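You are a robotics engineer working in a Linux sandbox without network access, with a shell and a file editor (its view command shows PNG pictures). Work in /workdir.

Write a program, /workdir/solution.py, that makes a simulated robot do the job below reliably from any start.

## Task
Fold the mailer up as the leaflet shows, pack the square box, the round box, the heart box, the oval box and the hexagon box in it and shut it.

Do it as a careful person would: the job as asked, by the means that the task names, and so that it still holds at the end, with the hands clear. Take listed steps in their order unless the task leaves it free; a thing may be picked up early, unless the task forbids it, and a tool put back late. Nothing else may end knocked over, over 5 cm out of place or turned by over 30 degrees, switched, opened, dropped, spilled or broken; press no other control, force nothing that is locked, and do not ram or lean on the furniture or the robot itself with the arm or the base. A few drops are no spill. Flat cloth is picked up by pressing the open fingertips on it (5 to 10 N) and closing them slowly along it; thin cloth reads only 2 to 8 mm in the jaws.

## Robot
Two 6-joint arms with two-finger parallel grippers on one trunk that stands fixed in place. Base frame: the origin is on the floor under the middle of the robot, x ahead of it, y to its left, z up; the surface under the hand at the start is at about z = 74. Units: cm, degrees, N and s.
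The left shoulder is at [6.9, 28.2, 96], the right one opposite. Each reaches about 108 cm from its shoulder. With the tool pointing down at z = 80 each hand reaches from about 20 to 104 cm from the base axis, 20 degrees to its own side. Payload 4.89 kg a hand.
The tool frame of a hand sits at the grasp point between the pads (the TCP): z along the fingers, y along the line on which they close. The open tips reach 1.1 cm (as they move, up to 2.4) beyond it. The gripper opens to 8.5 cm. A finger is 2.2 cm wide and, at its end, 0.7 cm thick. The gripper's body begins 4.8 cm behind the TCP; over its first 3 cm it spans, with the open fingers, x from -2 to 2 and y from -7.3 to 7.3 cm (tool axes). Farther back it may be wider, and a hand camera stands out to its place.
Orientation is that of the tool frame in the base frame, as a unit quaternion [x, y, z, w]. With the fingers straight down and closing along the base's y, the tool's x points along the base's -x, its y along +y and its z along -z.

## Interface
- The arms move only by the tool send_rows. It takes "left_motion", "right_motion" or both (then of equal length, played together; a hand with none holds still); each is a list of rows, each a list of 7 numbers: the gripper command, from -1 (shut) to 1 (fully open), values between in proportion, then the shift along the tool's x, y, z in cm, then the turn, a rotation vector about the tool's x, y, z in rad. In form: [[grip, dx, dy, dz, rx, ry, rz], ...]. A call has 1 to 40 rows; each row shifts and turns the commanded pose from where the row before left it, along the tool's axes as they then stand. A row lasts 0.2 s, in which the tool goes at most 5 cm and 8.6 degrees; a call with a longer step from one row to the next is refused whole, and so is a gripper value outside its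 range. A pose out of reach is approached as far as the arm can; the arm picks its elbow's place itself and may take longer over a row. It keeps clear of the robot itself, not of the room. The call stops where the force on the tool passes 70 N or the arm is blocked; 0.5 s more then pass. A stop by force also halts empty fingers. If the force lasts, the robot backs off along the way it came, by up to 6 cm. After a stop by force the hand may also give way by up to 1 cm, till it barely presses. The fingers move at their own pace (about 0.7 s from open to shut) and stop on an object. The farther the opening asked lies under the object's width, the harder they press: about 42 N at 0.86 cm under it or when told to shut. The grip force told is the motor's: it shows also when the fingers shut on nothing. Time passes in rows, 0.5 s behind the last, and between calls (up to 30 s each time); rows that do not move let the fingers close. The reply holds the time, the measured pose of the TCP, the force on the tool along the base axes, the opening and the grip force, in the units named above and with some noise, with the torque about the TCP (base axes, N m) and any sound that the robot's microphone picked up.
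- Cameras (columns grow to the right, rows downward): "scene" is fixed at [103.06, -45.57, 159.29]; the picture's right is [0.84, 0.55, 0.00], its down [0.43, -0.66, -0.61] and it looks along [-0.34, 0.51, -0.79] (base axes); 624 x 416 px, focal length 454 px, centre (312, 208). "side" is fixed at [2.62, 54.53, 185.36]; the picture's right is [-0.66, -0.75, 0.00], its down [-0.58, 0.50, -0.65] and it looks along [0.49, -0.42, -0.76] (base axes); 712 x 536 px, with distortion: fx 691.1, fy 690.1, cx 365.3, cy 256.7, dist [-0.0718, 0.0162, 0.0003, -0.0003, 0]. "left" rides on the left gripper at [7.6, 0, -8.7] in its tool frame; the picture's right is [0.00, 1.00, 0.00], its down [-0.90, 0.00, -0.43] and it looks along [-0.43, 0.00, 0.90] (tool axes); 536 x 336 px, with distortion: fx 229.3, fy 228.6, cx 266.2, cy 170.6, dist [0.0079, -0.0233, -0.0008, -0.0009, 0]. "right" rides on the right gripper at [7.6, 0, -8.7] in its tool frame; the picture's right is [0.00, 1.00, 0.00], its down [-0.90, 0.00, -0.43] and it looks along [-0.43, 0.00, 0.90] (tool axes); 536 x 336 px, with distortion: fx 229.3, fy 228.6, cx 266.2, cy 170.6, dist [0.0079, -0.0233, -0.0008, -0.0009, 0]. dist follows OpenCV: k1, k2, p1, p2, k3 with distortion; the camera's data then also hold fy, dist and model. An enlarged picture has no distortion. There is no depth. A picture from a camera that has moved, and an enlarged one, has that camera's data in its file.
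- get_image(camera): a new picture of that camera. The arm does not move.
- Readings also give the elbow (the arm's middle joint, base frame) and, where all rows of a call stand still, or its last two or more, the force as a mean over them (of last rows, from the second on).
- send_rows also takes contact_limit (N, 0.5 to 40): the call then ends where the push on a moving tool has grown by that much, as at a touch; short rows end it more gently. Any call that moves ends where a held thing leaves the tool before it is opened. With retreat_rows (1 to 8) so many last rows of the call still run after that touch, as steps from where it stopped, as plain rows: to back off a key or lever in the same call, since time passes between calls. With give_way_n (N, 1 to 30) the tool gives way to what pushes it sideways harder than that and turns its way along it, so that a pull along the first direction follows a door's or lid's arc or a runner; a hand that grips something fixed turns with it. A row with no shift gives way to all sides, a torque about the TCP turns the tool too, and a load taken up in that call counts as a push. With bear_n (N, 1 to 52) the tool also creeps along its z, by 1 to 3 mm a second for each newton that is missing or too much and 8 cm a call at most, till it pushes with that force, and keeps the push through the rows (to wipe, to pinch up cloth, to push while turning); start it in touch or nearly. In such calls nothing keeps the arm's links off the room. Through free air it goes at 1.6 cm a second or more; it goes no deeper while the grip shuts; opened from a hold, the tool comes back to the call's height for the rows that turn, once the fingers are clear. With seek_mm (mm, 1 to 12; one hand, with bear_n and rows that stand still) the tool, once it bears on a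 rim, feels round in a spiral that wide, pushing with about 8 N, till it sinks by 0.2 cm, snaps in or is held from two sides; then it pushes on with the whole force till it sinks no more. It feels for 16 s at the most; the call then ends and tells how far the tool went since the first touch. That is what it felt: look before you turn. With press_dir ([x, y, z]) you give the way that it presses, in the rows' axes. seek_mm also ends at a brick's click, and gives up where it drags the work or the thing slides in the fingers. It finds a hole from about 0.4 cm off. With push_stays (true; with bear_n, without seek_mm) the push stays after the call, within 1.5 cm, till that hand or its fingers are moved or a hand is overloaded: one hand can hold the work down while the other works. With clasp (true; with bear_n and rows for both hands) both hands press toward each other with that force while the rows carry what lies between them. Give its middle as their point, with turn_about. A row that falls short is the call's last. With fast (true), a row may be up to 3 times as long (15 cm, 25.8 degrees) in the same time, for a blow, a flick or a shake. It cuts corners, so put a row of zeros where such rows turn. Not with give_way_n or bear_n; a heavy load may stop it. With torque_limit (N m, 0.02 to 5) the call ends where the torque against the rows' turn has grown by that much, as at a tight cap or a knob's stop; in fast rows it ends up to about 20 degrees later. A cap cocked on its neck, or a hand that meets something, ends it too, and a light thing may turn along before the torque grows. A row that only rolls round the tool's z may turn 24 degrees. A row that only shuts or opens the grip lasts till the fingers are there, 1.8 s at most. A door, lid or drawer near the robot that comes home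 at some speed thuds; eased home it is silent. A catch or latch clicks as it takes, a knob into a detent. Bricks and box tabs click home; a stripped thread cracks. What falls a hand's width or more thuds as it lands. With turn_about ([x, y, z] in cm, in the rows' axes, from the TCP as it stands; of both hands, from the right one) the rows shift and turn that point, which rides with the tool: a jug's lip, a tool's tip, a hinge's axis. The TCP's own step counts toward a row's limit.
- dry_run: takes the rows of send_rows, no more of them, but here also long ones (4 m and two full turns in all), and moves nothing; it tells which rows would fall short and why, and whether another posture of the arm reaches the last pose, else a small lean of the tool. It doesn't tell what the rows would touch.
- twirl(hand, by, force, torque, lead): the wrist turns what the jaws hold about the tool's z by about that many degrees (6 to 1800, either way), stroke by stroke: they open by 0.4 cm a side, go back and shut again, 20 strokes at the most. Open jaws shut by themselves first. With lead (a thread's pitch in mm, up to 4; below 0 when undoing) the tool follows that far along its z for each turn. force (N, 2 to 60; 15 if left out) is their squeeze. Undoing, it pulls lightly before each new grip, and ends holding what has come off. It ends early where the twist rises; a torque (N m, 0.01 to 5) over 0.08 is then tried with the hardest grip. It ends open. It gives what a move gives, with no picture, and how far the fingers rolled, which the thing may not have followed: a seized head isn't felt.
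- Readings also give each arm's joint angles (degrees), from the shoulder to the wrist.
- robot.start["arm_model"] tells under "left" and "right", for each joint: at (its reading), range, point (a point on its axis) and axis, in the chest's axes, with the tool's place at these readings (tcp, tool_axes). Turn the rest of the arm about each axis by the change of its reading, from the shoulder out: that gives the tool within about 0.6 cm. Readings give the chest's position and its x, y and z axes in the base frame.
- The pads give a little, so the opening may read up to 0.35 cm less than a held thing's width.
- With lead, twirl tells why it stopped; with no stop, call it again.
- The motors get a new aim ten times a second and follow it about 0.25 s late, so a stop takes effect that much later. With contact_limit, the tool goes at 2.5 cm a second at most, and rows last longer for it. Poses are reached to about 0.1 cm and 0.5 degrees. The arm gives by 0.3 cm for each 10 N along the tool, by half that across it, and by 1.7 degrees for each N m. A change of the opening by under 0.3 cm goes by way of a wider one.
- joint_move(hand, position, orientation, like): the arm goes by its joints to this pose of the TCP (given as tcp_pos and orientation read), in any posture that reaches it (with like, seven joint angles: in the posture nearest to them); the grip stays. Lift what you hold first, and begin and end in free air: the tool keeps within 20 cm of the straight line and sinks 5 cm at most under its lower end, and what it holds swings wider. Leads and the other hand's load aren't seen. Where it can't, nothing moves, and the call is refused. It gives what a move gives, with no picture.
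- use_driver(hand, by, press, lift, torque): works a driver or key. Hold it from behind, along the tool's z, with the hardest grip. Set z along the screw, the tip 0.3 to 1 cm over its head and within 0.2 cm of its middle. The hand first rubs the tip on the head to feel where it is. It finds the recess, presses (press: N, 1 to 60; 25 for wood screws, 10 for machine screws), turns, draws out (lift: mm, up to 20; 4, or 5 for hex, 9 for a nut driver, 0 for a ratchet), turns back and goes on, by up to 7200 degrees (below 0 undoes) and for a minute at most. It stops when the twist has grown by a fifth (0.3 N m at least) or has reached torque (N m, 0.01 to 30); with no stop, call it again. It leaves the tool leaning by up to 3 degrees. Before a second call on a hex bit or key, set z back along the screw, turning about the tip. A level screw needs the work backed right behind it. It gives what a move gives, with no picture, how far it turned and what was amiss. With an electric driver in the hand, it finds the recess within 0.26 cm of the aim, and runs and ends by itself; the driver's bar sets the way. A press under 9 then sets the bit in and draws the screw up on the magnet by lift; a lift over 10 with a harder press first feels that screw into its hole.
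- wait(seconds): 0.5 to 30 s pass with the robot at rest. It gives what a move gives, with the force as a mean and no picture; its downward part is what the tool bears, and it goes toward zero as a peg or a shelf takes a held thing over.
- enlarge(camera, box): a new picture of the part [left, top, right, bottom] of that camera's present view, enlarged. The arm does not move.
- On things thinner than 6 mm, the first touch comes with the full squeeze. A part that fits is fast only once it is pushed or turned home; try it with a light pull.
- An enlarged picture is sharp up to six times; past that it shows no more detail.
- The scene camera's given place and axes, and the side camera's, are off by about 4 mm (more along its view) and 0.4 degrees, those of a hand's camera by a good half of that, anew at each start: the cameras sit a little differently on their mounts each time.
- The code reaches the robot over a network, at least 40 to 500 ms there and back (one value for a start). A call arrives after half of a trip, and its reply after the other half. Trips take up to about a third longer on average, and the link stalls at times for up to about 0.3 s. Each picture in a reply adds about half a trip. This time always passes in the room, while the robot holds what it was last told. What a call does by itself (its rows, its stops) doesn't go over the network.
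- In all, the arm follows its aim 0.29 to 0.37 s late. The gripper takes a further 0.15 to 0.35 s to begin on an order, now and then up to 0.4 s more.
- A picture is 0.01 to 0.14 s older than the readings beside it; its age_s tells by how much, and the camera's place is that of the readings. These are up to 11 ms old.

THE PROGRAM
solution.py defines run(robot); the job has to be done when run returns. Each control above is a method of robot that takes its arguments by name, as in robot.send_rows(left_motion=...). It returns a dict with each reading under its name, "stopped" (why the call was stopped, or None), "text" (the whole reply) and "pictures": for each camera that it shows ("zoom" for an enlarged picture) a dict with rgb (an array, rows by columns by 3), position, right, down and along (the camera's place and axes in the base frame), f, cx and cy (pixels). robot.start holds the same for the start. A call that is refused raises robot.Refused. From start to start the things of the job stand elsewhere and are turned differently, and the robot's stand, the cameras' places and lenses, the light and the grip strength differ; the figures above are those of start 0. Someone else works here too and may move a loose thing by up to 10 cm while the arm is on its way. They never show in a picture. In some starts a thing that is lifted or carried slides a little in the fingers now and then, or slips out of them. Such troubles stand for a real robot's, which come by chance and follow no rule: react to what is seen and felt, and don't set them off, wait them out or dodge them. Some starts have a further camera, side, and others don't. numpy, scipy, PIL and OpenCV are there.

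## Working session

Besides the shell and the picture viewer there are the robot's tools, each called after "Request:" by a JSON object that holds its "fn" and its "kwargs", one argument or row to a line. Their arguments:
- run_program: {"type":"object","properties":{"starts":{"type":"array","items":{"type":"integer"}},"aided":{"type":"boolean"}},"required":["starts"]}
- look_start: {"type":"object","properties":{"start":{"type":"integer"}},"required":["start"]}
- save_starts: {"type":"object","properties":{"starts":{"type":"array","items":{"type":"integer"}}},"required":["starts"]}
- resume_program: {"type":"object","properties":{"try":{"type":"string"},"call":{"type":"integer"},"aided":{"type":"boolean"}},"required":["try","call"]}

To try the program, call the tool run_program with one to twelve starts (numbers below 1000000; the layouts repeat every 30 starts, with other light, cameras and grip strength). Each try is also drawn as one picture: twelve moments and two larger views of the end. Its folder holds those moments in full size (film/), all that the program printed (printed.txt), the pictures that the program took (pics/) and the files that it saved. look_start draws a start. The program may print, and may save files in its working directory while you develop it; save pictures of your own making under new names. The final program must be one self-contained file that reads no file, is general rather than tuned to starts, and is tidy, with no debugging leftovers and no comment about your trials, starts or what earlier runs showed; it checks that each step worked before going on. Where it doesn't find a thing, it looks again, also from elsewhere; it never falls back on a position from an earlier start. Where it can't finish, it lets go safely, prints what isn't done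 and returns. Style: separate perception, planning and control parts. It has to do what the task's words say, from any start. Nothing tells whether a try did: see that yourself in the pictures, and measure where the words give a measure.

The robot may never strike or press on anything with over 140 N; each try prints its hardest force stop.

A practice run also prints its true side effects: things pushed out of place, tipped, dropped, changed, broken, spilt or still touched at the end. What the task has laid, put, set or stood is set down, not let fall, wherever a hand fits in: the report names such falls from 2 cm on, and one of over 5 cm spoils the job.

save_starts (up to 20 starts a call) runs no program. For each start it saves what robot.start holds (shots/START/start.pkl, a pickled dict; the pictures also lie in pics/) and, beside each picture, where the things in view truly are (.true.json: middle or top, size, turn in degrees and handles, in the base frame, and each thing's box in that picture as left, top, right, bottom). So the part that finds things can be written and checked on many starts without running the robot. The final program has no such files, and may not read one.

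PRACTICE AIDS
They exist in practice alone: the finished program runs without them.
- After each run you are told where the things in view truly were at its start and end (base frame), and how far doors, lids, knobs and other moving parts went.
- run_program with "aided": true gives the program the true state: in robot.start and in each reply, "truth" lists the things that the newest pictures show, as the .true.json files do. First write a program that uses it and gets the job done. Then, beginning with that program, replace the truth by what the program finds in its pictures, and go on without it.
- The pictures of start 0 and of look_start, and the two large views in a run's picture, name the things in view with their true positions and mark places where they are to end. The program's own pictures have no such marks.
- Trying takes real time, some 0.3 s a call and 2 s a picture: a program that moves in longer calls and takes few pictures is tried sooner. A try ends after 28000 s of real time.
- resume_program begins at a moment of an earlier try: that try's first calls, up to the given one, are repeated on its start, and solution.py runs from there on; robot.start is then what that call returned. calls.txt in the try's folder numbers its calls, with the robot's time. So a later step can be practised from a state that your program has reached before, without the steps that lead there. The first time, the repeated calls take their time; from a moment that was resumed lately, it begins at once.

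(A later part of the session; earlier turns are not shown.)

View /workdir/runs/079_start142/film.png

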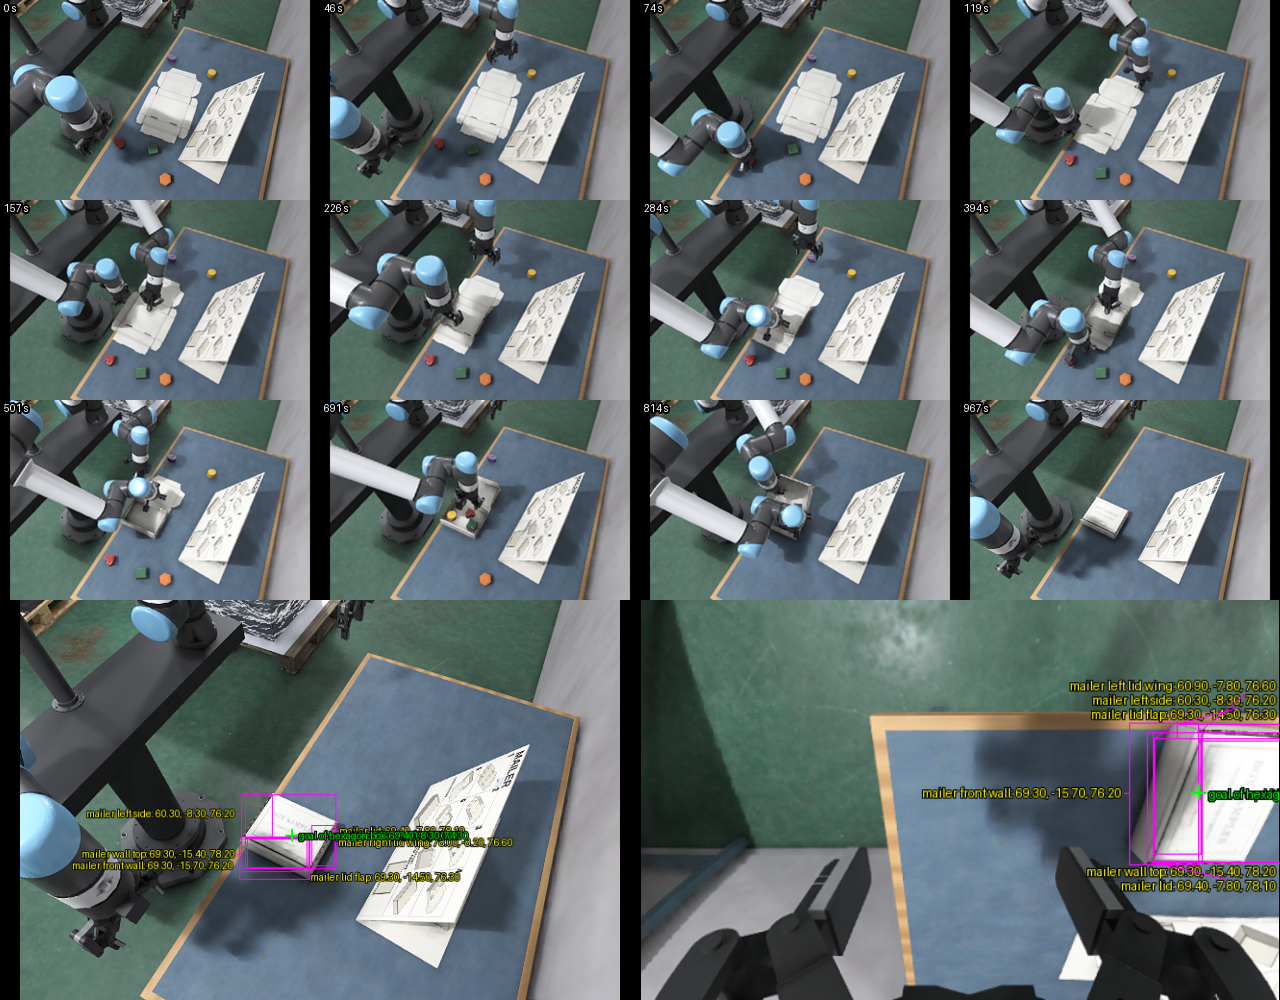

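View /workdir/runs/079_start143/film.png

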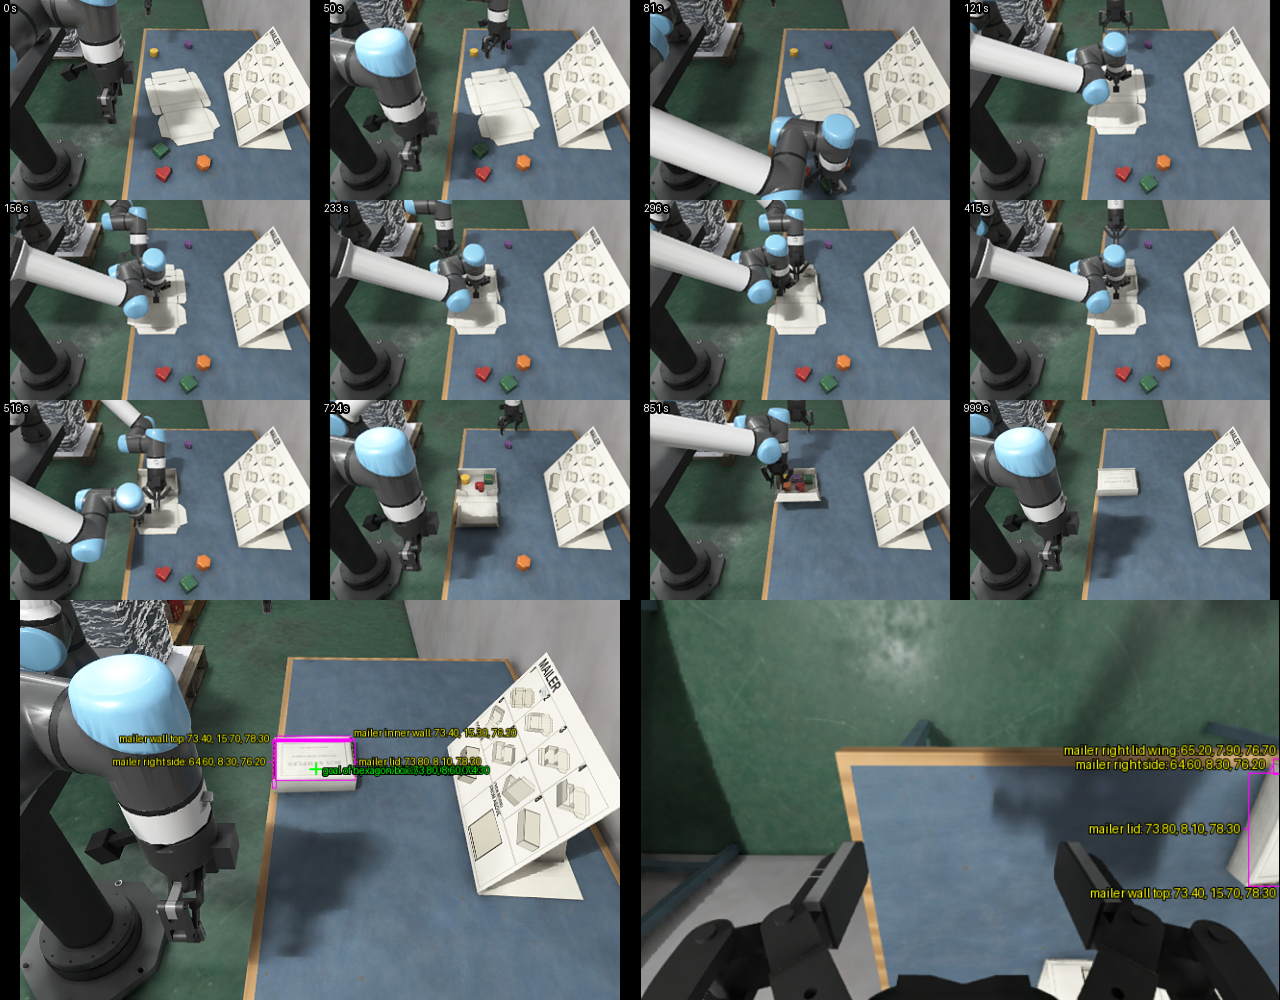

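Request:
{"fn": "run_program", "kwargs": {
  "starts": [120,121,122,123,124,125,126,127,128,129]
}}

```text
start 120: the program ran to its end; ended at 953 s after 379 calls; force stops 0; side effects: none; picture: runs/080_start120/film.png
truly, at the start (base frame, cm): mailer middle [78.9, -3.2, 74.1], turned 31.0 degrees; square box middle [95.1, -18.7, 75.5], turned -179.0 degrees; mailer inside top [78.8, -3.1, 74.3], turned 31.0 degrees; round box middle [73.8, 33.0, 75.5], turned -81.0 degrees; heart box middle [64.2, -23.0, 75.3], turned -85.0 degrees; oval box middle [67.6, 43.4, 75.4], turned 8.0 degrees; hexagon box middle [75.0, -30.2, 75.5], turned 77.0 degrees; mailer lid flap middle [65.6, 19.3, 74.1], turned to 0.0 degrees (shut 90.0, open 0.0); mailer lid middle [69.8, 12.2, 74.1], turned to -0.0 degrees (shut 90.0, open 0.0); mailer left lid wing middle [60.8, 7.2, 74.1], turned to 0.0 degrees (shut 90.0, open 0.0); mailer right lid wing middle [78.5, 17.6, 74.1], turned to 0.0 degrees (shut 90.0, open 0.0); mailer left front ear middle [74.0, -17.0, 74.1], turned to -0.0 degrees (shut 90.0, open 0.0); mailer back wall middle [74.2, 4.7, 74.1], turned to -0.0 degrees (shut 90.0, open 0.0); mailer left back ear middle [64.6, -1.0, 74.1], turned to 0.0 degrees (shut 90.0, open 0.0); mailer left side middle [69.2, -8.9, 74.1], turned to 0.0 degrees (shut 90.0, open 0.0); mailer right back ear middle [83.9, 10.3, 74.1], turned to 0.0 degrees (shut 90.0, open 0.0)
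truly, at the end (base frame, cm): mailer middle [68.7, -9.7, 74.1], turned -1.0 degrees; square box middle [74.0, -12.2, 75.8], turned 179.0 degrees; mailer inside top [68.7, -9.5, 74.3], turned -1.0 degrees; round box middle [63.2, -11.9, 75.8], turned -81.0 degrees; heart box middle [70.8, -7.4, 75.6], turned 42.0 degrees; oval box middle [68.7, -12.4, 75.7], turned -1.0 degrees; hexagon box middle [64.1, -6.7, 75.8], turned 149.0 degrees; mailer wall top middle [68.6, -16.5, 78.2], turned to 93.8 degrees (shut 90.0, open 0.0); mailer left front ear middle [62.0, -16.4, 76.2], turned to 89.5 degrees (shut 90.0, open 0.0); mailer front wall middle [68.6, -16.9, 76.2], turned to 89.3 degrees (shut 90.0, open 0.0); mailer inner wall middle [68.6, -16.1, 76.2], turned to 85.2 degrees (shut 90.0, open 0.0); mailer lid flap middle [68.6, -15.7, 76.0], turned to 84.0 degrees (shut 90.0, open 0.0); mailer right front ear middle [75.1, -16.6, 76.1], turned to 89.5 degrees (shut 90.0, open 0.0); mailer lid middle [68.7, -9.0, 77.9], turned to 95.4 degrees (shut 90.0, open 0.0); mailer left side middle [59.5, -9.5, 76.2], turned to 89.6 degrees (shut 90.0, open 0.0); mailer left lid wing middle [60.1, -9.0, 76.4], turned to 94.2 degrees (shut 90.0, open 0.0)
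truly, parts that move: mailer lid flap turns from 90 (shut) to 0 (open) degrees: 0 at the start, 0 to 129.2 on the way, 84 at the end; mailer lid turns from 90 (shut) to 0 (open) degrees: -0 at the start, -20 to 95.4 on the way, 95.4 at the end; mailer left lid wing turns from 90 (shut) to 0 (open) degrees: 0 at the start, -0.2 to 165.6 on the way, 94.2 at the end; mailer right lid wing turns from 90 (shut) to 0 (open) degrees: 0 at the start, 0 to 163.3 on the way, 97 at the end; mailer left front ear turns from 90 (shut) to 0 (open) degrees: -0 at the start, -39.9 to 140.3 on the way, 89.5 at the end; mailer back wall turns from 90 (shut) to 0 (open) degrees: -0 at the start, -0.2 to 90.6 on the way, 87.2 at the end; mailer left back ear turns from 90 (shut) to 0 (open) degrees: 0 at the start, -39.8 to 138.1 on the way, 84.1 at the end; mailer left side turns from 90 (shut) to 0 (open) degrees: 0 at the start, -1.8 to 149.2 on the way, 89.6 at the end

start 121: the program ran to its end; ended at 851 s after 352 calls; force stops 0; side effects: none; picture: runs/080_start121/film.png
truly, at the start (base frame, cm): mailer middle [79.4, -7.8, 74.1], turned 4.0 degrees; square box middle [74.8, -32.1, 75.5], turned -169.0 degrees; mailer inside top [79.4, -7.6, 74.3], turned 4.0 degrees; round box middle [70.9, 29.6, 75.5], turned -121.0 degrees; heart box middle [83.0, -31.3, 75.3], turned -104.0 degrees; oval box middle [85.6, 34.2, 75.4], turned -20.0 degrees; hexagon box middle [96.2, -26.0, 75.5], turned -71.0 degrees; mailer left lid wing middle [67.8, 9.6, 74.1], turned to 0.0 degrees (shut 90.0, open 0.0); mailer lid flap middle [77.4, 18.3, 74.1], turned to 0.0 degrees (shut 90.0, open 0.0); mailer lid middle [78.0, 10.1, 74.1], turned to 0.0 degrees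 (shut 90.0, open 0.0); mailer left back ear middle [67.5, 0.5, 74.1], turned to 0.0 degrees (shut 90.0, open 0.0); mailer back wall middle [78.7, 1.4, 74.1], turned to -0.0 degrees (shut 90.0, open 0.0); mailer right lid wing middle [88.2, 11.2, 74.1], turned to 0.0 degrees (shut 90.0, open 0.0); mailer left front ear middle [69.0, -18.0, 74.1], turned to -0.0 degrees (shut 90.0, open 0.0); mailer left side middle [68.2, -8.7, 74.1], turned to 0.0 degrees (shut 90.0, open 0.0); mailer right back ear middle [89.8, 2.2, 74.1], turned to 0.0 degrees (shut 90.0, open 0.0)
truly, at the end (base frame, cm): mailer middle [74.3, -8.8, 74.1], turned 0.0 degrees; square box middle [79.7, -11.1, 75.8], turned 180.0 degrees; mailer inside top [74.3, -8.7, 74.3], turned 0.0 degrees; round box middle [68.6, -11.2, 75.8], turned -124.0 degrees; heart box middle [75.2, -6.4, 75.6], turned -45.0 degrees; oval box middle [74.4, -11.5, 75.7], turned 1.0 degrees; hexagon box middle [69.4, -5.9, 75.8], turned 30.0 degrees; mailer left front ear middle [67.7, -15.6, 76.2], turned to 89.5 degrees (shut 90.0, open 0.0); mailer wall top middle [74.3, -15.7, 78.2], turned to 93.8 degrees (shut 90.0, open 0.0); mailer front wall middle [74.3, -16.0, 76.2], turned to 89.3 degrees (shut 90.0, open 0.0); mailer inner wall middle [74.3, -15.3, 76.2], turned to 85.2 degrees (shut 90.0, open 0.0); mailer lid flap middle [74.3, -14.9, 76.3], turned to 85.0 degrees (shut 90.0, open 0.0); mailer right front ear middle [80.9, -15.7, 76.2], turned to 89.5 degrees (shut 90.0, open 0.0); mailer left side middle [65.2, -8.8, 76.2], turned to 89.6 degrees (shut 90.0, open 0.0); mailer left lid wing middle [65.8, -8.3, 76.5], turned to 94.5 degrees (shut 90.0, open 0.0); mailer lid middle [74.3, -8.1, 78.1],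 turned to 94.5 degrees (shut 90.0, open 0.0)
truly, parts that move: mailer left lid wing turns from 90 (shut) to 0 (open) degrees: 0 at the start, -0.1 to 166.7 on the way, 94.5 at the end; mailer lid flap turns from 90 (shut) to 0 (open) degrees: 0 at the start, 0 to 129.4 on the way, 85 at the end; mailer lid turns from 90 (shut) to 0 (open) degrees: 0 at the start, -12.1 to 94.5 on the way, 94.5 at the end; mailer left back ear turns from 90 (shut) to 0 (open) degrees: 0 at the start, -50.1 to 136.9 on the way, 83.4 at the end; mailer back wall turns from 90 (shut) to 0 (open) degrees: -0 at the start, -0.2 to 90.6 on the way, 87.1 at the end; mailer right lid wing turns from 90 (shut) to 0 (open) degrees: 0 at the start, 0 to 162.4 on the way, 96.5 at the end; mailer left front ear turns from 90 (shut) to 0 (open) degrees: -0 at the start, -50.2 to 140.3 on the way, 89.5 at the end; mailer left side turns from 90 (shut) to 0 (open) degrees: 0 at the start, 0 to 151.9 on the way, 89.6 at the end

start 122: the program ran to its end; ended at 962 s after 389 calls; force stops 0; side effects: none; picture: runs/080_start122/film.png
truly, at the start (base frame, cm): mailer middle [79.1, -6.0, 74.1], turned -24.0 degrees; square box middle [90.9, -22.8, 75.5], turned 162.0 degrees; mailer inside top [79.2, -5.9, 74.3], turned -24.0 degrees; round box middle [74.3, 33.1, 75.5], turned 17.0 degrees; heart box middle [68.3, -26.3, 75.3], turned 118.0 degrees; oval box middle [97.3, 25.5, 75.4], turned -146.0 degrees; hexagon box middle [71.4, -35.8, 75.5], turned -49.0 degrees; mailer left lid wing middle [77.2, 14.8, 74.1], turned to 0.0 degrees (shut 90.0, open 0.0); mailer inner wall middle [73.4, -18.8, 74.1], turned to 0.0 degrees (shut 90.0, open 0.0); mailer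 left front ear middle [65.1, -10.0, 74.1], turned to -0.0 degrees (shut 90.0, open 0.0); mailer wall top middle [74.4, -16.6, 74.1], turned to -0.0 degrees (shut 90.0, open 0.0); mailer lid flap middle [89.8, 17.9, 74.1], turned to 0.0 degrees (shut 90.0, open 0.0); mailer front wall middle [75.4, -14.4, 74.1], turned to -0.0 degrees (shut 90.0, open 0.0); mailer left back ear middle [72.7, 6.9, 74.1], turned to 0.0 degrees (shut 90.0, open 0.0); mailer lid middle [86.4, 10.3, 74.1], turned to 0.0 degrees (shut 90.0, open 0.0); mailer left side middle [68.9, -1.4, 74.1], turned to 0.0 degrees (shut 90.0, open 0.0)
truly, at the end (base frame, cm): mailer middle [69.0, -9.1, 74.1], turned -1.0 degrees; square box middle [74.4, -11.5, 75.8], turned 179.0 degrees; mailer inside top [69.0, -8.9, 74.3], turned -1.0 degrees; round box middle [63.4, -11.2, 75.8], turned 13.0 degrees; heart box middle [70.0, -5.1, 75.6], turned -138.0 degrees; hexagon box middle [64.2, -6.3, 75.8], turned 29.0 degrees; mailer wall top middle [68.9, -15.9, 78.2], turned to 91.3 degrees (shut 90.0, open 0.0); mailer left front ear middle [62.3, -15.7, 76.2], turned to 89.5 degrees (shut 90.0, open 0.0); mailer front wall middle [68.9, -16.2, 76.2], turned to 89.3 degrees (shut 90.0, open 0.0); mailer inner wall middle [68.9, -15.5, 76.2], turned to 87.7 degrees (shut 90.0, open 0.0); mailer lid flap middle [68.9, -15.2, 76.0], turned to 86.5 degrees (shut 90.0, open 0.0); mailer right front ear middle [75.4, -16.0, 76.2], turned to 89.5 degrees (shut 90.0, open 0.0); mailer lid middle [69.0, -8.5, 77.9], turned to 93.5 degrees (shut 90.0, open 0.0); mailer left side middle [59.9, -8.9, 76.2], turned to 89.4 degrees (shut 90.0, open 0.0); mailer left lid wing middle [60.4, -8.5, 76.4], turned to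 93.3 degrees (shut 90.0, open 0.0); mailer right lid wing middle [77.6, -8.9, 76.4], turned to 94.9 degrees (shut 90.0, open 0.0)
truly, parts that move: mailer left lid wing turns from 90 (shut) to 0 (open) degrees: 0 at the start, -0.2 to 164.5 on the way, 93.3 at the end; mailer inner wall turns from 90 (shut) to 0 (open) degrees: 0 at the start, -0.2 to 123.5 on the way, 87.7 at the end; mailer left front ear turns from 90 (shut) to 0 (open) degrees: -0 at the start, -38.5 to 140 on the way, 89.5 at the end; mailer wall top turns from 90 (shut) to 0 (open) degrees: -0 at the start, -0 to 95.4 on the way, 91.3 at the end; mailer lid flap turns from 90 (shut) to 0 (open) degrees: 0 at the start, -0.1 to 130.8 on the way, 86.5 at the end; mailer front wall turns from 90 (shut) to 0 (open) degrees: -0 at the start, -0 to 90.8 on the way, 89.3 at the end; mailer left back ear turns from 90 (shut) to 0 (open) degrees: 0 at the start, -38.4 to 139.8 on the way, 84.6 at the end; mailer lid turns from 90 (shut) to 0 (open) degrees: 0 at the start, -21 to 93.5 on the way, 93.5 at the end
pack the hexagon box: the hexagon box is not in the jaws

start 123: the program ran to its end; ended at 1026 s after 405 calls; force stops 0; side effects: none; picture: runs/080_start123/film.png
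truly, at the start (base frame, cm): mailer middle [82.9, -5.0, 74.1], turned 27.0 degrees; square box middle [83.9, -36.0, 75.5], turned 158.0 degrees; mailer inside top [82.8, -4.8, 74.3], turned 27.0 degrees; round box middle [82.4, 28.8, 75.5], turned -147.0 degrees; heart box middle [95.5, -28.6, 75.3], turned 5.0 degrees; oval box middle [74.6, 27.3, 75.4], turned 38.0 degrees; hexagon box middle [69.6, -21.3, 75.5], turned 161.0 degrees; mailer left front ear middle [77.3, -18.5, 74.1], turned to -0.0 degrees (shut 90.0, open 0.0); mailer left side middle [72.9, -10.2, 74.1], turned to 0.0 degrees (shut 90.0, open 0.0); mailer lid flap middle [70.9, 18.2, 74.1], turned to 0.0 degrees (shut 90.0, open 0.0); mailer left lid wing middle [65.4, 6.4, 74.1], turned to 0.0 degrees (shut 90.0, open 0.0); mailer lid middle [74.7, 10.9, 74.1], turned to -0.0 degrees (shut 90.0, open 0.0); mailer left back ear middle [68.8, -2.0, 74.1], turned to 0.0 degrees (shut 90.0, open 0.0)
truly, at the end (base frame, cm): mailer middle [73.8, -9.5, 74.1], turned 0.0 degrees; square box middle [79.1, -11.9, 75.8], turned 180.0 degrees; mailer inside top [73.8, -9.4, 74.3], turned 0.0 degrees; round box middle [68.1, -11.7, 75.8], turned -150.0 degrees; heart box middle [76.1, -6.8, 75.6], turned 41.0 degrees; oval box middle [73.8, -12.3, 75.7], turned -3.0 degrees; hexagon box middle [69.2, -6.6, 75.8], turned -91.0 degrees; mailer left front ear middle [67.1, -16.4, 76.2], turned to 89.5 degrees (shut 90.0, open 0.0); mailer wall top middle [73.7, -16.4, 78.3], turned to 89.3 degrees (shut 90.0, open 0.0); mailer front wall middle [73.7, -16.7, 76.2], turned to 89.3 degrees (shut 90.0, open 0.0); mailer inner wall middle [73.7, -16.0, 76.2], turned to 89.7 degrees (shut 90.0, open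 0.0); mailer lid flap middle [73.7, -15.7, 76.0], turned to 87.3 degrees (shut 90.0, open 0.0); mailer right front ear middle [80.3, -16.4, 76.2], turned to 89.5 degrees (shut 90.0, open 0.0); mailer left side middle [64.6, -9.5, 76.2], turned to 89.4 degrees (shut 90.0, open 0.0); mailer left lid wing middle [65.2, -9.2, 76.4], turned to 93.8 degrees (shut 90.0, open 0.0); mailer lid middle [73.8, -9.0, 77.9], turned to 92.9 degrees (shut 90.0, open 0.0)
truly, parts that move: mailer left front ear turns from 90 (shut) to 0 (open) degrees: -0 at the start, -39 to 141 on the way, 89.5 at the end; mailer left side turns from 90 (shut) to 0 (open) degrees: 0 at the start, -0.2 to 149 on the way, 89.4 at the end; mailer lid flap turns from 90 (shut) to 0 (open) degrees: 0 at the start, 0 to 132 on the way, 87.3 at the end; mailer left lid wing turns from 90 (shut) to 0 (open) degrees: 0 at the start, -1.1 to 165.4 on the way, 93.8 at the end; mailer lid turns from 90 (shut) to 0 (open) degrees: -0 at the start, -22.8 to 92.9 on the way, 92.9 at the end; mailer left back ear turns from 90 (shut) to 0 (open) degrees: 0 at the start, -38.9 to 137.3 on the way, 84.2 at the end; mailer right lid wing turns from 90 (shut) to 0 (open) degrees: 0 at the start, 0 to 161.9 on the way, 96 at the end; mailer back wall turns from 90 (shut) to 0 (open) degrees: -0 at the start, -0.2 to 90.6 on the way, 89.9 at the end
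pack the oval box: stopped in row 9 (left hand): the held thing left the tool; the commanded pose is now the measured one

start 124: the program ran to its end; ended at 862 s after 356 calls; force stops 0; side effects: none; picture: runs/080_start124/film.png
truly, at the start (base frame, cm): mailer middle [78.1, -14.1, 74.1], turned 30.0 degrees; square box middle [93.2, -41.1, 75.5], turned 69.0 degrees; mailer inside top [78.0, -13.9, 74.3], turned 30.0 degrees; round box middle [77.5, 32.0, 75.5], turned -49.0 degrees; heart box middle [97.7, -31.4, 75.3], turned 70.0 degrees; oval box middle [80.8, 14.5, 75.4], turned -125.0 degrees; hexagon box middle [66.0, -35.3, 75.5], turned -42.0 degrees; mailer left front ear middle [73.0, -27.7, 74.1], turned to -0.0 degrees (shut 90.0, open 0.0); mailer left side middle [68.3, -19.6, 74.1], turned to 0.0 degrees (shut 90.0, open 0.0); mailer wall top middle [83.8, -24.2, 74.1], turned to -0.0 degrees (shut 90.0, open 0.0); mailer inner wall middle [85.0, -26.2, 74.1], turned to 0.0 degrees (shut 90.0, open 0.0); mailer front wall middle [82.6, -22.1, 74.1], turned to -0.0 degrees (shut 90.0, open 0.0); mailer left back ear middle [63.9, -11.6, 74.1], turned to 0.0 degrees (shut 90.0, open 0.0); mailer lid flap middle [65.2, 8.7, 74.1], turned to 0.0 degrees (shut 90.0, open 0.0); mailer back wall middle [73.6, -6.0, 74.1], turned to -0.0 degrees (shut 90.0, open 0.0); mailer lid middle [69.3, 1.5, 74.1], turned to -0.0 degrees (shut 90.0, open 0.0)
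truly, at the end (base frame, cm): mailer middle [69.4, -9.7, 74.1], turned 1.0 degrees; square box middle [74.8, -12.1, 75.8], turned 92.0 degrees; mailer inside top [69.4, -9.5, 74.3], turned 1.0 degrees; round box middle [63.9, -12.1, 75.8], turned -45.0 degrees; heart box middle [71.2, -6.0, 75.6], turned 138.0 degrees; oval box middle [69.6, -12.6, 75.7], turned -178.0 degrees; hexagon box middle [64.4, -6.6, 75.8], turned 30.0 degrees; mailer wall top middle [69.6, -16.5, 78.2], turned to 91.1 degrees (shut 90.0, open 0.0); mailer left front ear middle [63.0, -16.6, 76.2], turned to 89.5 degrees (shut 90.0, open 0.0); mailer front wall middle [69.6, -16.8, 76.2], turned to 89.3 degrees (shut 90.0, open 0.0); mailer inner wall middle [69.6, -16.1, 76.2], turned to 87.9 degrees (shut 90.0, open 0.0); mailer lid flap middle [69.6, -15.7, 76.7], turned to 86.4 degrees (shut 90.0, open 0.0); mailer right front ear middle [76.2, -16.4, 76.2], turned to 89.5 degrees (shut 90.0, open 0.0); mailer left side middle [60.3, -9.8, 76.2], turned to 89.4 degrees (shut 90.0, open 0.0); mailer left lid wing middle [60.9, -9.4, 76.7], turned to 94.8 degrees (shut 90.0, open 0.0); mailer lid middle [69.4, -8.9, 78.3], turned to 92.9 degrees (shut 90.0, open 0.0)
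truly, parts that move: mailer left front ear turns from 90 (shut) to 0 (open) degrees: -0 at the start, -32.7 to 140.9 on the way, 89.5 at the end; mailer left side turns from 90 (shut) to 0 (open) degrees: 0 at the start, -0.5 to 147.5 on the way, 89.4 at the end; mailer wall top turns from 90 (shut) to 0 (open) degrees: -0 at the start, -0 to 97.7 on the way, 91.1 at the end; mailer inner wall turns from 90 (shut) to 0 (open) degrees: 0 at the start, -0.2 to 109.1 on the way, 87.9 at the end; mailer front wall turns from 90 (shut) to 0 (open) degrees: -0 at the start, -0.1 to 90.6 on the way, 89.3 at the end; mailer left back ear turns from 90 (shut) to 0 (open) degrees: 0 at the start, -32.7 to 139 on the way, 84.2 at the end; mailer lid flap turns from 90 (shut) to 0 (open) degrees: 0 at the start, 0 to 132.1 on the way, 86.4 at the end; mailer back wall turns from 90 (shut) to 0 (open) degrees: -0 at the start, -0.2 to 90.6 on the way, 86.9 at the end

start 125: the program ran to its end; ended at 860 s after 359 calls; force stops 0; side effects: none; picture: runs/080_start125/film.png
truly, at the start (base frame, cm): mailer middle [73.7, -2.5, 74.1], turned 0.0 degrees; square box middle [66.2, -36.5, 75.5], turned -59.0 degrees; mailer inside top [73.7, -2.3, 74.3], turned 0.0 degrees; round box middle [92.2, 17.1, 75.5], turned 73.0 degrees; heart box middle [89.2, -29.6, 75.3], turned 21.0 degrees; oval box middle [83.8, 35.6, 75.4], turned -90.0 degrees; hexagon box middle [74.8, -29.4, 75.5], turned 115.0 degrees; mailer left front ear middle [62.5, -11.8, 74.1], turned to -0.0 degrees (shut 90.0, open 0.0); mailer left lid wing middle [63.5, 15.7, 74.1], turned to 0.0 degrees (shut 90.0, open 0.0); mailer inner wall middle [73.7, -16.4, 74.1], turned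 to 0.0 degrees (shut 90.0, open 0.0); mailer left back ear middle [62.5, 6.7, 74.1], turned to 0.0 degrees (shut 90.0, open 0.0); mailer wall top middle [73.7, -14.1, 74.1], turned to -0.0 degrees (shut 90.0, open 0.0); mailer front wall middle [73.7, -11.7, 74.1], turned to -0.0 degrees (shut 90.0, open 0.0); mailer lid middle [73.7, 15.5, 74.1], turned to 0.0 degrees (shut 90.0, open 0.0); mailer left side middle [62.5, -2.5, 74.1], turned to 0.0 degrees (shut 90.0, open 0.0); mailer lid flap middle [73.7, 23.7, 74.1], turned to 0.0 degrees (shut 90.0, open 0.0)
truly, at the end (base frame, cm): mailer middle [68.9, -9.0, 74.1], turned 0.0 degrees; mailer inside top [68.9, -8.8, 74.3], turned 0.0 degrees; round box middle [63.3, -11.1, 75.8], turned 86.0 degrees; heart box middle [71.0, -5.3, 75.6], turned 135.0 degrees; oval box middle [68.8, -11.7, 75.7], turned 177.0 degrees; hexagon box middle [64.1, -5.9, 75.8], turned -151.0 degrees; mailer wall top middle [68.9, -15.8, 78.2], turned to 91.6 degrees (shut 90.0, open 0.0); mailer left front ear middle [62.3, -15.8, 76.2], turned to 89.5 degrees (shut 90.0, open 0.0); mailer front wall middle [68.9, -16.2, 76.2], turned to 89.3 degrees (shut 90.0, open 0.0); mailer inner wall middle [68.9, -15.4, 76.2], turned to 87.4 degrees (shut 90.0, open 0.0); mailer lid flap middle [68.9, -15.1, 76.0], turned to 87.0 degrees (shut 90.0, open 0.0); mailer right front ear middle [75.5, -15.8, 76.2], turned to 89.5 degrees (shut 90.0, open 0.0); mailer lid middle [68.9, -8.5, 77.9], turned to 93.1 degrees (shut 90.0, open 0.0); mailer left side middle [59.7, -9.0, 76.2], turned to 89.4 degrees (shut 90.0, open 0.0); mailer left lid wing middle [60.3, -8.6, 76.4], turned to 93.7 degrees (shut 90.0, open 0.0); mailer right lid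 wing middle [77.4, -8.7, 76.4], turned to 97.2 degrees (shut 90.0, open 0.0)
truly, parts that move: mailer left front ear turns from 90 (shut) to 0 (open) degrees: -0 at the start, -43.5 to 141.4 on the way, 89.5 at the end; mailer left lid wing turns from 90 (shut) to 0 (open) degrees: 0 at the start, 0 to 164.1 on the way, 93.7 at the end; mailer inner wall turns from 90 (shut) to 0 (open) degrees: 0 at the start, -0.2 to 108.7 on the way, 87.4 at the end; mailer left back ear turns from 90 (shut) to 0 (open) degrees: 0 at the start, -43.5 to 138.5 on the way, 83.6 at the end; mailer wall top turns from 90 (shut) to 0 (open) degrees: -0 at the start, -0 to 97.6 on the way, 91.6 at the end; mailer front wall turns from 90 (shut) to 0 (open) degrees: -0 at the start, -0 to 90.2 on the way, 89.3 at the end; mailer lid turns from 90 (shut) to 0 (open) degrees: 0 at the start, -17.6 to 93.1 on the way, 93.1 at the end; mailer left side turns from 90 (shut) to 0 (open) degrees: 0 at the start, -2.2 to 150.1 on the way, 89.4 at the end

start 126: the program ran to its end; ended at 1069 s after 394 calls; force stops 0; side effects: none; picture: runs/080_start126/film.png
truly, at the start (base frame, cm): mailer middle [76.1, -0.2, 74.1], turned -30.0 degrees; square box middle [68.3, -27.4, 75.5], turned 29.0 degrees; mailer inside top [76.2, 0.0, 74.3], turned -30.0 degrees; round box middle [90.7, 39.4, 75.5], turned 85.0 degrees; heart box middle [86.4, -21.5, 75.3], turned 93.0 degrees; oval box middle [83.3, 34.3, 75.4], turned -166.0 degrees; hexagon box middle [76.3, -28.4, 75.5], turned -59.0 degrees; mailer inner wall middle [69.1, -12.2, 74.1], turned to 0.0 degrees (shut 90.0, open 0.0); mailer wall top middle [70.3, -10.2, 74.1], turned to -0.0 degrees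 (shut 90.0, open 0.0); mailer front wall middle [71.5, -8.2, 74.1], turned to -0.0 degrees (shut 90.0, open 0.0); mailer right front ear middle [81.1, -13.9, 74.1], turned to -0.0 degrees (shut 90.0, open 0.0); mailer left lid wing middle [76.4, 20.7, 74.1], turned to 0.0 degrees (shut 90.0, open 0.0); mailer left front ear middle [61.7, -2.7, 74.1], turned to -0.0 degrees (shut 90.0, open 0.0); mailer left back ear middle [71.0, 13.4, 74.1], turned to 0.0 degrees (shut 90.0, open 0.0); mailer left side middle [66.4, 5.5, 74.1], turned to 0.0 degrees (shut 90.0, open 0.0); mailer right side middle [85.8, -5.8, 74.1], turned to 0.0 degrees (shut 90.0, open 0.0)
truly, at the end (base frame, cm): mailer middle [69.1, -8.9, 74.1], turned -2.0 degrees; square box middle [74.3, -11.4, 75.8], turned -2.0 degrees; mailer inside top [69.1, -8.7, 74.3], turned -2.0 degrees; round box middle [63.4, -11.0, 75.8], turned 77.0 degrees; oval box middle [69.0, -11.6, 75.7], turned 176.0 degrees; hexagon box middle [64.5, -5.9, 75.8], turned 27.0 degrees; mailer wall top middle [68.8, -15.7, 78.2], turned to 93.1 degrees (shut 90.0, open 0.0); mailer left front ear middle [62.2, -15.4, 76.2], turned to 89.5 degrees (shut 90.0, open 0.0); mailer front wall middle [68.8, -16.1, 76.2], turned to 89.3 degrees (shut 90.0, open 0.0); mailer inner wall middle [68.8, -15.4, 76.2], turned to 85.9 degrees (shut 90.0, open 0.0); mailer lid flap middle [68.8, -14.9, 76.3], turned to 85.2 degrees (shut 90.0, open 0.0); mailer lid middle [69.1, -8.2, 78.1], turned to 94.3 degrees (shut 90.0, open 0.0); mailer left side middle [59.9, -8.5, 76.2], turned to 89.5 degrees (shut 90.0, open 0.0); mailer left lid wing middle [60.5, -8.0, 76.6], turned to 93.7 degrees (shut 90.0, open 0.0); mailer right lid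 wing middle [77.6, -8.8, 76.6], turned to 97.5 degrees (shut 90.0, open 0.0); mailer right side middle [78.2, -9.3, 76.2], turned to 89.5 degrees (shut 90.0, open 0.0)
truly, parts that move: mailer inner wall turns from 90 (shut) to 0 (open) degrees: 0 at the start, -0.2 to 109.1 on the way, 85.9 at the end; mailer wall top turns from 90 (shut) to 0 (open) degrees: -0 at the start, -0 to 97.8 on the way, 93.1 at the end; mailer front wall turns from 90 (shut) to 0 (open) degrees: -0 at the start, -0.1 to 90.7 on the way, 89.3 at the end; mailer right front ear turns from 90 (shut) to 0 (open) degrees: -0 at the start, -27.8 to 137.5 on the way, 89.5 at the end; mailer left lid wing turns from 90 (shut) to 0 (open) degrees: 0 at the start, -0.1 to 164.8 on the way, 93.7 at the end; mailer left front ear turns from 90 (shut) to 0 (open) degrees: -0 at the start, -42.8 to 140.8 on the way, 89.5 at the end; mailer left back ear turns from 90 (shut) to 0 (open) degrees: 0 at the start, -42.8 to 140.1 on the way, 84.2 at the end; mailer left side turns from 90 (shut) to 0 (open) degrees: 0 at the start, 0 to 149.9 on the way, 89.5 at the end

start 127: the program ran to its end; ended at 958 s after 395 calls; force stops 0; side effects: none; picture: runs/080_start127/film.png
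truly, at the start (base frame, cm): mailer middle [75.9, -3.8, 74.1], turned -21.0 degrees; square box middle [68.5, -31.5, 75.5], turned -174.0 degrees; mailer inside top [76.0, -3.6, 74.3], turned -21.0 degrees; round box middle [64.3, 17.9, 75.5], turned 57.0 degrees; heart box middle [64.9, -20.4, 75.3], turned -123.0 degrees; oval box middle [87.4, 28.3, 75.4], turned -72.0 degrees; hexagon box middle [79.5, -28.7, 75.5], turned 147.0 degrees; mailer left lid wing middle [73.0, 16.9, 74.1], turned to 0.0 degrees (shut 90.0, open 0.0); mailer left back ear middle [68.8, 8.8, 74.1], turned to 0.0 degrees (shut 90.0, open 0.0); mailer inner wall middle [70.9, -16.8, 74.1], turned to 0.0 degrees (shut 90.0, open 0.0); mailer left side middle [65.5, 0.3, 74.1], turned to 0.0 degrees (shut 90.0, open 0.0); mailer left front ear middle [62.1, -8.5, 74.1], turned to -0.0 degrees (shut 90.0, open 0.0); mailer wall top middle [71.7, -14.6, 74.1], turned to -0.0 degrees (shut 90.0, open 0.0); mailer lid middle [82.5, 12.9, 74.1], turned to 0.0 degrees (shut 90.0, open 0.0); mailer front wall middle [72.6, -12.4, 74.1], turned to -0.0 degrees (shut 90.0, open 0.0); mailer back wall middle [79.3, 4.8, 74.1], turned to -0.0 degrees (shut 90.0, open 0.0)
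truly, at the end (base frame, cm): mailer middle [68.4, -9.3, 74.1], turned -2.0 degrees; square box middle [73.7, -12.1, 75.8], turned 178.0 degrees; mailer inside top [68.4, -9.1, 74.3], turned -2.0 degrees; round box middle [62.9, -11.3, 75.8], turned 69.0 degrees; heart box middle [69.4, -6.4, 75.6], turned -50.0 degrees; oval box middle [68.3, -11.8, 75.7], turned -3.0 degrees; hexagon box middle [64.0, -6.0, 75.8], turned -153.0 degrees; mailer wall top middle [68.2, -16.2, 78.3], turned to 88.6 degrees (shut 90.0, open 0.0); mailer left front ear middle [61.6, -15.9, 76.2], turned to 89.5 degrees (shut 90.0, open 0.0); mailer front wall middle [68.2, -16.5, 76.2], turned to 89.3 degrees (shut 90.0, open 0.0); mailer inner wall middle [68.2, -15.8, 76.3], turned to 90.4 degrees (shut 90.0, open 0.0); mailer lid flap middle [68.2, -15.3, 76.6], turned to 86.2 degrees (shut 90.0, open 0.0); mailer right front ear middle [74.8, -16.4, 76.2], turned to 89.5 degrees (shut 90.0, open 0.0); mailer lid middle [68.4, -8.6, 78.2], turned to 93.1 degrees (shut 90.0, open 0.0); mailer left side middle [59.2, -9.0, 76.2], turned to 89.4 degrees (shut 90.0, open 0.0); mailer left lid wing middle [59.8, -8.5, 76.7], turned to 94.2 degrees (shut 90.0, open 0.0)
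truly, parts that move: mailer left lid wing turns from 90 (shut) to 0 (open) degrees: 0 at the start, -0.1 to 165.2 on the way, 94.2 at the end; mailer left back ear turns from 90 (shut) to 0 (open) degrees: 0 at the start, -46.3 to 141.8 on the way, 82.8 at the end; mailer inner wall turns from 90 (shut) to 0 (open) degrees: 0 at the start, -0.2 to 122.2 on the way, 90.4 at the end; mailer left side turns from 90 (shut) to 0 (open) degrees: 0 at the start, -1.1 to 150.8 on the way, 89.4 at the end; mailer left front ear turns from 90 (shut) to 0 (open) degrees: -0 at the start, -46.3 to 139.7 on the way, 89.5 at the end; mailer wall top turns from 90 (shut) to 0 (open) degrees: -0 at the start, -0 to 95.7 on the way, 88.6 at the end; mailer lid turns from 90 (shut) to 0 (open) degrees: 0 at the start, -6.3 to 93.1 on the way, 93.1 at the end; mailer front wall turns from 90 (shut) to 0 (open) degrees: -0 at the start, -0.1 to 90.7 on the way, 89.3 at the end

start 128: the program ran to its end; ended at 1093 s after 381 calls; force stops 0; side effects: none; picture: runs/080_start128/film.png
truly, at the start (base frame, cm): mailer middle [83.5, -4.6, 74.1], turned -6.0 degrees; square box middle [67.5, -27.0, 75.5], turned 32.0 degrees; mailer inside top [83.5, -4.4, 74.3], turned -6.0 degrees; round box middle [87.4, 36.9, 75.5], turned 38.0 degrees; heart box middle [80.4, -40.2, 75.3], turned 112.0 degrees; oval box middle [69.4, 28.1, 75.4], turned -93.0 degrees; hexagon box middle [75.6, -29.3, 75.5], turned -77.0 degrees; mailer inner wall middle [82.0, -18.4, 74.1], turned to 0.0 degrees (shut 90.0, open 0.0); mailer wall top middle [82.2, -16.1, 74.1], turned to -0.0 degrees (shut 90.0, open 0.0); mailer left front ear middle [71.4, -12.7, 74.1], turned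 to -0.0 degrees (shut 90.0, open 0.0); mailer left lid wing middle [75.3, 14.6, 74.1], turned to 0.0 degrees (shut 90.0, open 0.0); mailer left back ear middle [73.3, 5.7, 74.1], turned to 0.0 degrees (shut 90.0, open 0.0); mailer front wall middle [82.5, -13.7, 74.1], turned to -0.0 degrees (shut 90.0, open 0.0); mailer left side middle [72.3, -3.4, 74.1], turned to 0.0 degrees (shut 90.0, open 0.0); mailer right front ear middle [93.6, -15.1, 74.1], turned to -0.0 degrees (shut 90.0, open 0.0); mailer lid middle [85.4, 13.3, 74.1], turned to 0.0 degrees (shut 90.0, open 0.0)
truly, at the end (base frame, cm): mailer middle [68.5, -8.8, 74.1], turned -1.0 degrees; square box middle [73.6, -11.2, 75.8], turned -1.0 degrees; mailer inside top [68.5, -8.7, 74.3], turned -1.0 degrees; round box middle [62.8, -10.8, 75.8], turned 26.0 degrees; heart box middle [69.5, -4.8, 75.6], turned -138.0 degrees; oval box middle [68.5, -11.4, 75.7], turned 179.0 degrees; hexagon box middle [63.8, -5.7, 75.8], turned 28.0 degrees; mailer wall top middle [68.3, -15.7, 78.2], turned to 92.6 degrees (shut 90.0, open 0.0); mailer left front ear middle [61.7, -15.5, 76.2], turned to 89.5 degrees (shut 90.0, open 0.0); mailer front wall middle [68.3, -16.0, 76.2], turned to 89.3 degrees (shut 90.0, open 0.0); mailer inner wall middle [68.3, -15.3, 76.2], turned to 86.4 degrees (shut 90.0, open 0.0); mailer lid flap middle [68.3, -14.9, 76.2], turned to 84.9 degrees (shut 90.0, open 0.0); mailer right front ear middle [74.9, -15.8, 76.2], turned to 89.5 degrees (shut 90.0, open 0.0); mailer lid middle [68.5, -8.1, 78.1], turned to 94.6 degrees (shut 90.0, open 0.0); mailer left side middle [59.3, -8.6, 76.2], turned to 89.6 degrees (shut 90.0, open 0.0); mailer left lid wing middle [59.9, -8.2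, 76.5], turned to 94.0 degrees (shut 90.0, open 0.0)
truly, parts that move: mailer inner wall turns from 90 (shut) to 0 (open) degrees: 0 at the start, -0.2 to 123.7 on the way, 86.4 at the end; mailer wall top turns from 90 (shut) to 0 (open) degrees: -0 at the start, -0 to 95.4 on the way, 92.6 at the end; mailer left front ear turns from 90 (shut) to 0 (open) degrees: -0 at the start, -28.7 to 140.8 on the way, 89.5 at the end; mailer left lid wing turns from 90 (shut) to 0 (open) degrees: 0 at the start, 0 to 166.7 on the way, 94 at the end; mailer left back ear turns from 90 (shut) to 0 (open) degrees: 0 at the start, -28.6 to 139.1 on the way, 84.6 at the end; mailer front wall turns from 90 (shut) to 0 (open) degrees: -0 at the start, -0.1 to 90.7 on the way, 89.3 at the end; mailer left side turns from 90 (shut) to 0 (open) degrees: 0 at the start, -0.1 to 146.6 on the way, 89.6 at the end; mailer right front ear turns from 90 (shut) to 0 (open) degrees: -0 at the start, -35.3 to 137.6 on the way, 89.5 at the end

start 129: the program ran to its end; ended at 850 s after 341 calls; force stops 0; side effects: none; picture: runs/080_start129/film.png
truly, at the start (base frame, cm): mailer middle [73.9, -1.5, 74.1], turned -4.0 degrees; square box middle [70.5, -30.6, 75.5], turned -156.0 degrees; mailer inside top [73.9, -1.3, 74.3], turned -4.0 degrees; round box middle [80.0, 33.8, 75.5], turned -161.0 degrees; heart box middle [80.6, -28.2, 75.3], turned -141.0 degrees; oval box middle [92.8, 21.6, 75.4], turned -109.0 degrees; hexagon box middle [91.9, -23.3, 75.5], turned -49.0 degrees; mailer lid flap middle [75.6, 24.7, 74.1], turned to 0.0 degrees (shut 90.0, open 0.0); mailer left lid wing middle [64.9, 17.4, 74.1], turned to 0.0 degrees (shut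 90.0, open 0.0); mailer lid middle [75.1, 16.4, 74.1], turned to 0.0 degrees (shut 90.0, open 0.0); mailer inner wall middle [73.0, -15.4, 74.1], turned to 0.0 degrees (shut 90.0, open 0.0); mailer right lid wing middle [85.3, 16.0, 74.1], turned to 0.0 degrees (shut 90.0, open 0.0); mailer back wall middle [74.5, 7.7, 74.1], turned to -0.0 degrees (shut 90.0, open 0.0); mailer wall top middle [73.1, -13.1, 74.1], turned to -0.0 degrees (shut 90.0, open 0.0); mailer left back ear middle [63.3, 8.4, 74.1], turned to 0.0 degrees (shut 90.0, open 0.0); mailer left front ear middle [62.1, -10.1, 74.1], turned to -0.0 degrees (shut 90.0, open 0.0)
truly, at the end (base frame, cm): mailer middle [69.2, -8.9, 74.1], turned 0.0 degrees; square box middle [74.6, -11.4, 75.8], turned -180.0 degrees; mailer inside top [69.2, -8.8, 74.3], turned 0.0 degrees; round box middle [63.7, -11.3, 75.8], turned -163.0 degrees; heart box middle [70.1, -6.5, 75.6], turned -45.0 degrees; oval box middle [69.3, -11.6, 75.7], turned -180.0 degrees; hexagon box middle [64.4, -5.9, 75.8], turned 30.0 degrees; mailer wall top middle [69.2, -15.8, 78.2], turned to 91.4 degrees (shut 90.0, open 0.0); mailer left front ear middle [62.6, -15.8, 76.2], turned to 89.5 degrees (shut 90.0, open 0.0); mailer front wall middle [69.2, -16.1, 76.2], turned to 89.3 degrees (shut 90.0, open 0.0); mailer inner wall middle [69.2, -15.4, 76.2], turned to 87.6 degrees (shut 90.0, open 0.0); mailer lid flap middle [69.2, -15.0, 76.6], turned to 86.3 degrees (shut 90.0, open 0.0); mailer left side middle [60.0, -9.0, 76.2], turned to 89.4 degrees (shut 90.0, open 0.0); mailer left lid wing middle [60.6, -8.5, 76.7], turned to 93.8 degrees (shut 90.0, open 0.0); mailer lid middle [69.2, -8.2, 78.3], turned to 93.0 degrees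 (shut 90.0, open 0.0); mailer right lid wing middle [77.7, -8.4, 76.7], turned to 97.0 degrees (shut 90.0, open 0.0)
truly, parts that move: mailer lid flap turns from 90 (shut) to 0 (open) degrees: 0 at the start, -0.1 to 128.9 on the way, 86.3 at the end; mailer left lid wing turns from 90 (shut) to 0 (open) degrees: 0 at the start, 0 to 163 on the way, 93.8 at the end; mailer lid turns from 90 (shut) to 0 (open) degrees: 0 at the start, -13.3 to 93 on the way, 93 at the end; mailer inner wall turns from 90 (shut) to 0 (open) degrees: 0 at the start, -0.2 to 108.4 on the way, 87.6 at the end; mailer right lid wing turns from 90 (shut) to 0 (open) degrees: 0 at the start, 0 to 162.6 on the way, 97 at the end; mailer back wall turns from 90 (shut) to 0 (open) degrees: -0 at the start, -0.2 to 90.6 on the way, 86.9 at the end; mailer wall top turns from 90 (shut) to 0 (open) degrees: -0 at the start, -0 to 97.1 on the way, 91.4 at the end; mailer left back ear turns from 90 (shut) to 0 (open) degrees: 0 at the start, -43.7 to 141.4 on the way, 83.9 at the end
```

```bash
cd /workdir; cmp solution.py dev/solution_079.py && echo same; ls runs | tail -25; ls runs/080_start122 runs/080_start122/film; ls runs/080_start122/pics | tail -30
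```

```text
same
077_start57
078_start14
078_start21
078_start27
078_start57
079_start140
079_start141
079_start142
079_start143
079_start144
079_start145
079_start146
079_start147
079_start148
079_start149
080_start120
080_start121
080_start122
080_start123
080_start124
080_start125
080_start126
080_start127
080_start128
080_start129
runs/080_start122:
calls.txt
film
film.png
pics
printed.txt
solution.py

runs/080_start122/film:
00_0s.png
01_40s.png
02_67s.png
03_113s.png
04_163s.png
05_217s.png
06_313s.png
07_389s.png
08_535s.png
09_737s.png
10_822s.png
11_962s.png
354_right.json
354_right.png
356_right.json
356_right.png
358_right.json
358_right.png
360_right.json
360_right.png
362_right.json
362_right.png
365_right.json
365_right.png
367_right.json
367_right.png
369_right.json
369_right.png
376_right.json
376_right.png
381_right.json
381_right.png
389_left.json
389_left.png
404_right.json
404_right.png
405_left.json
405_left.png
439_right.json
439_right.png
440_left.json
440_left.png
```

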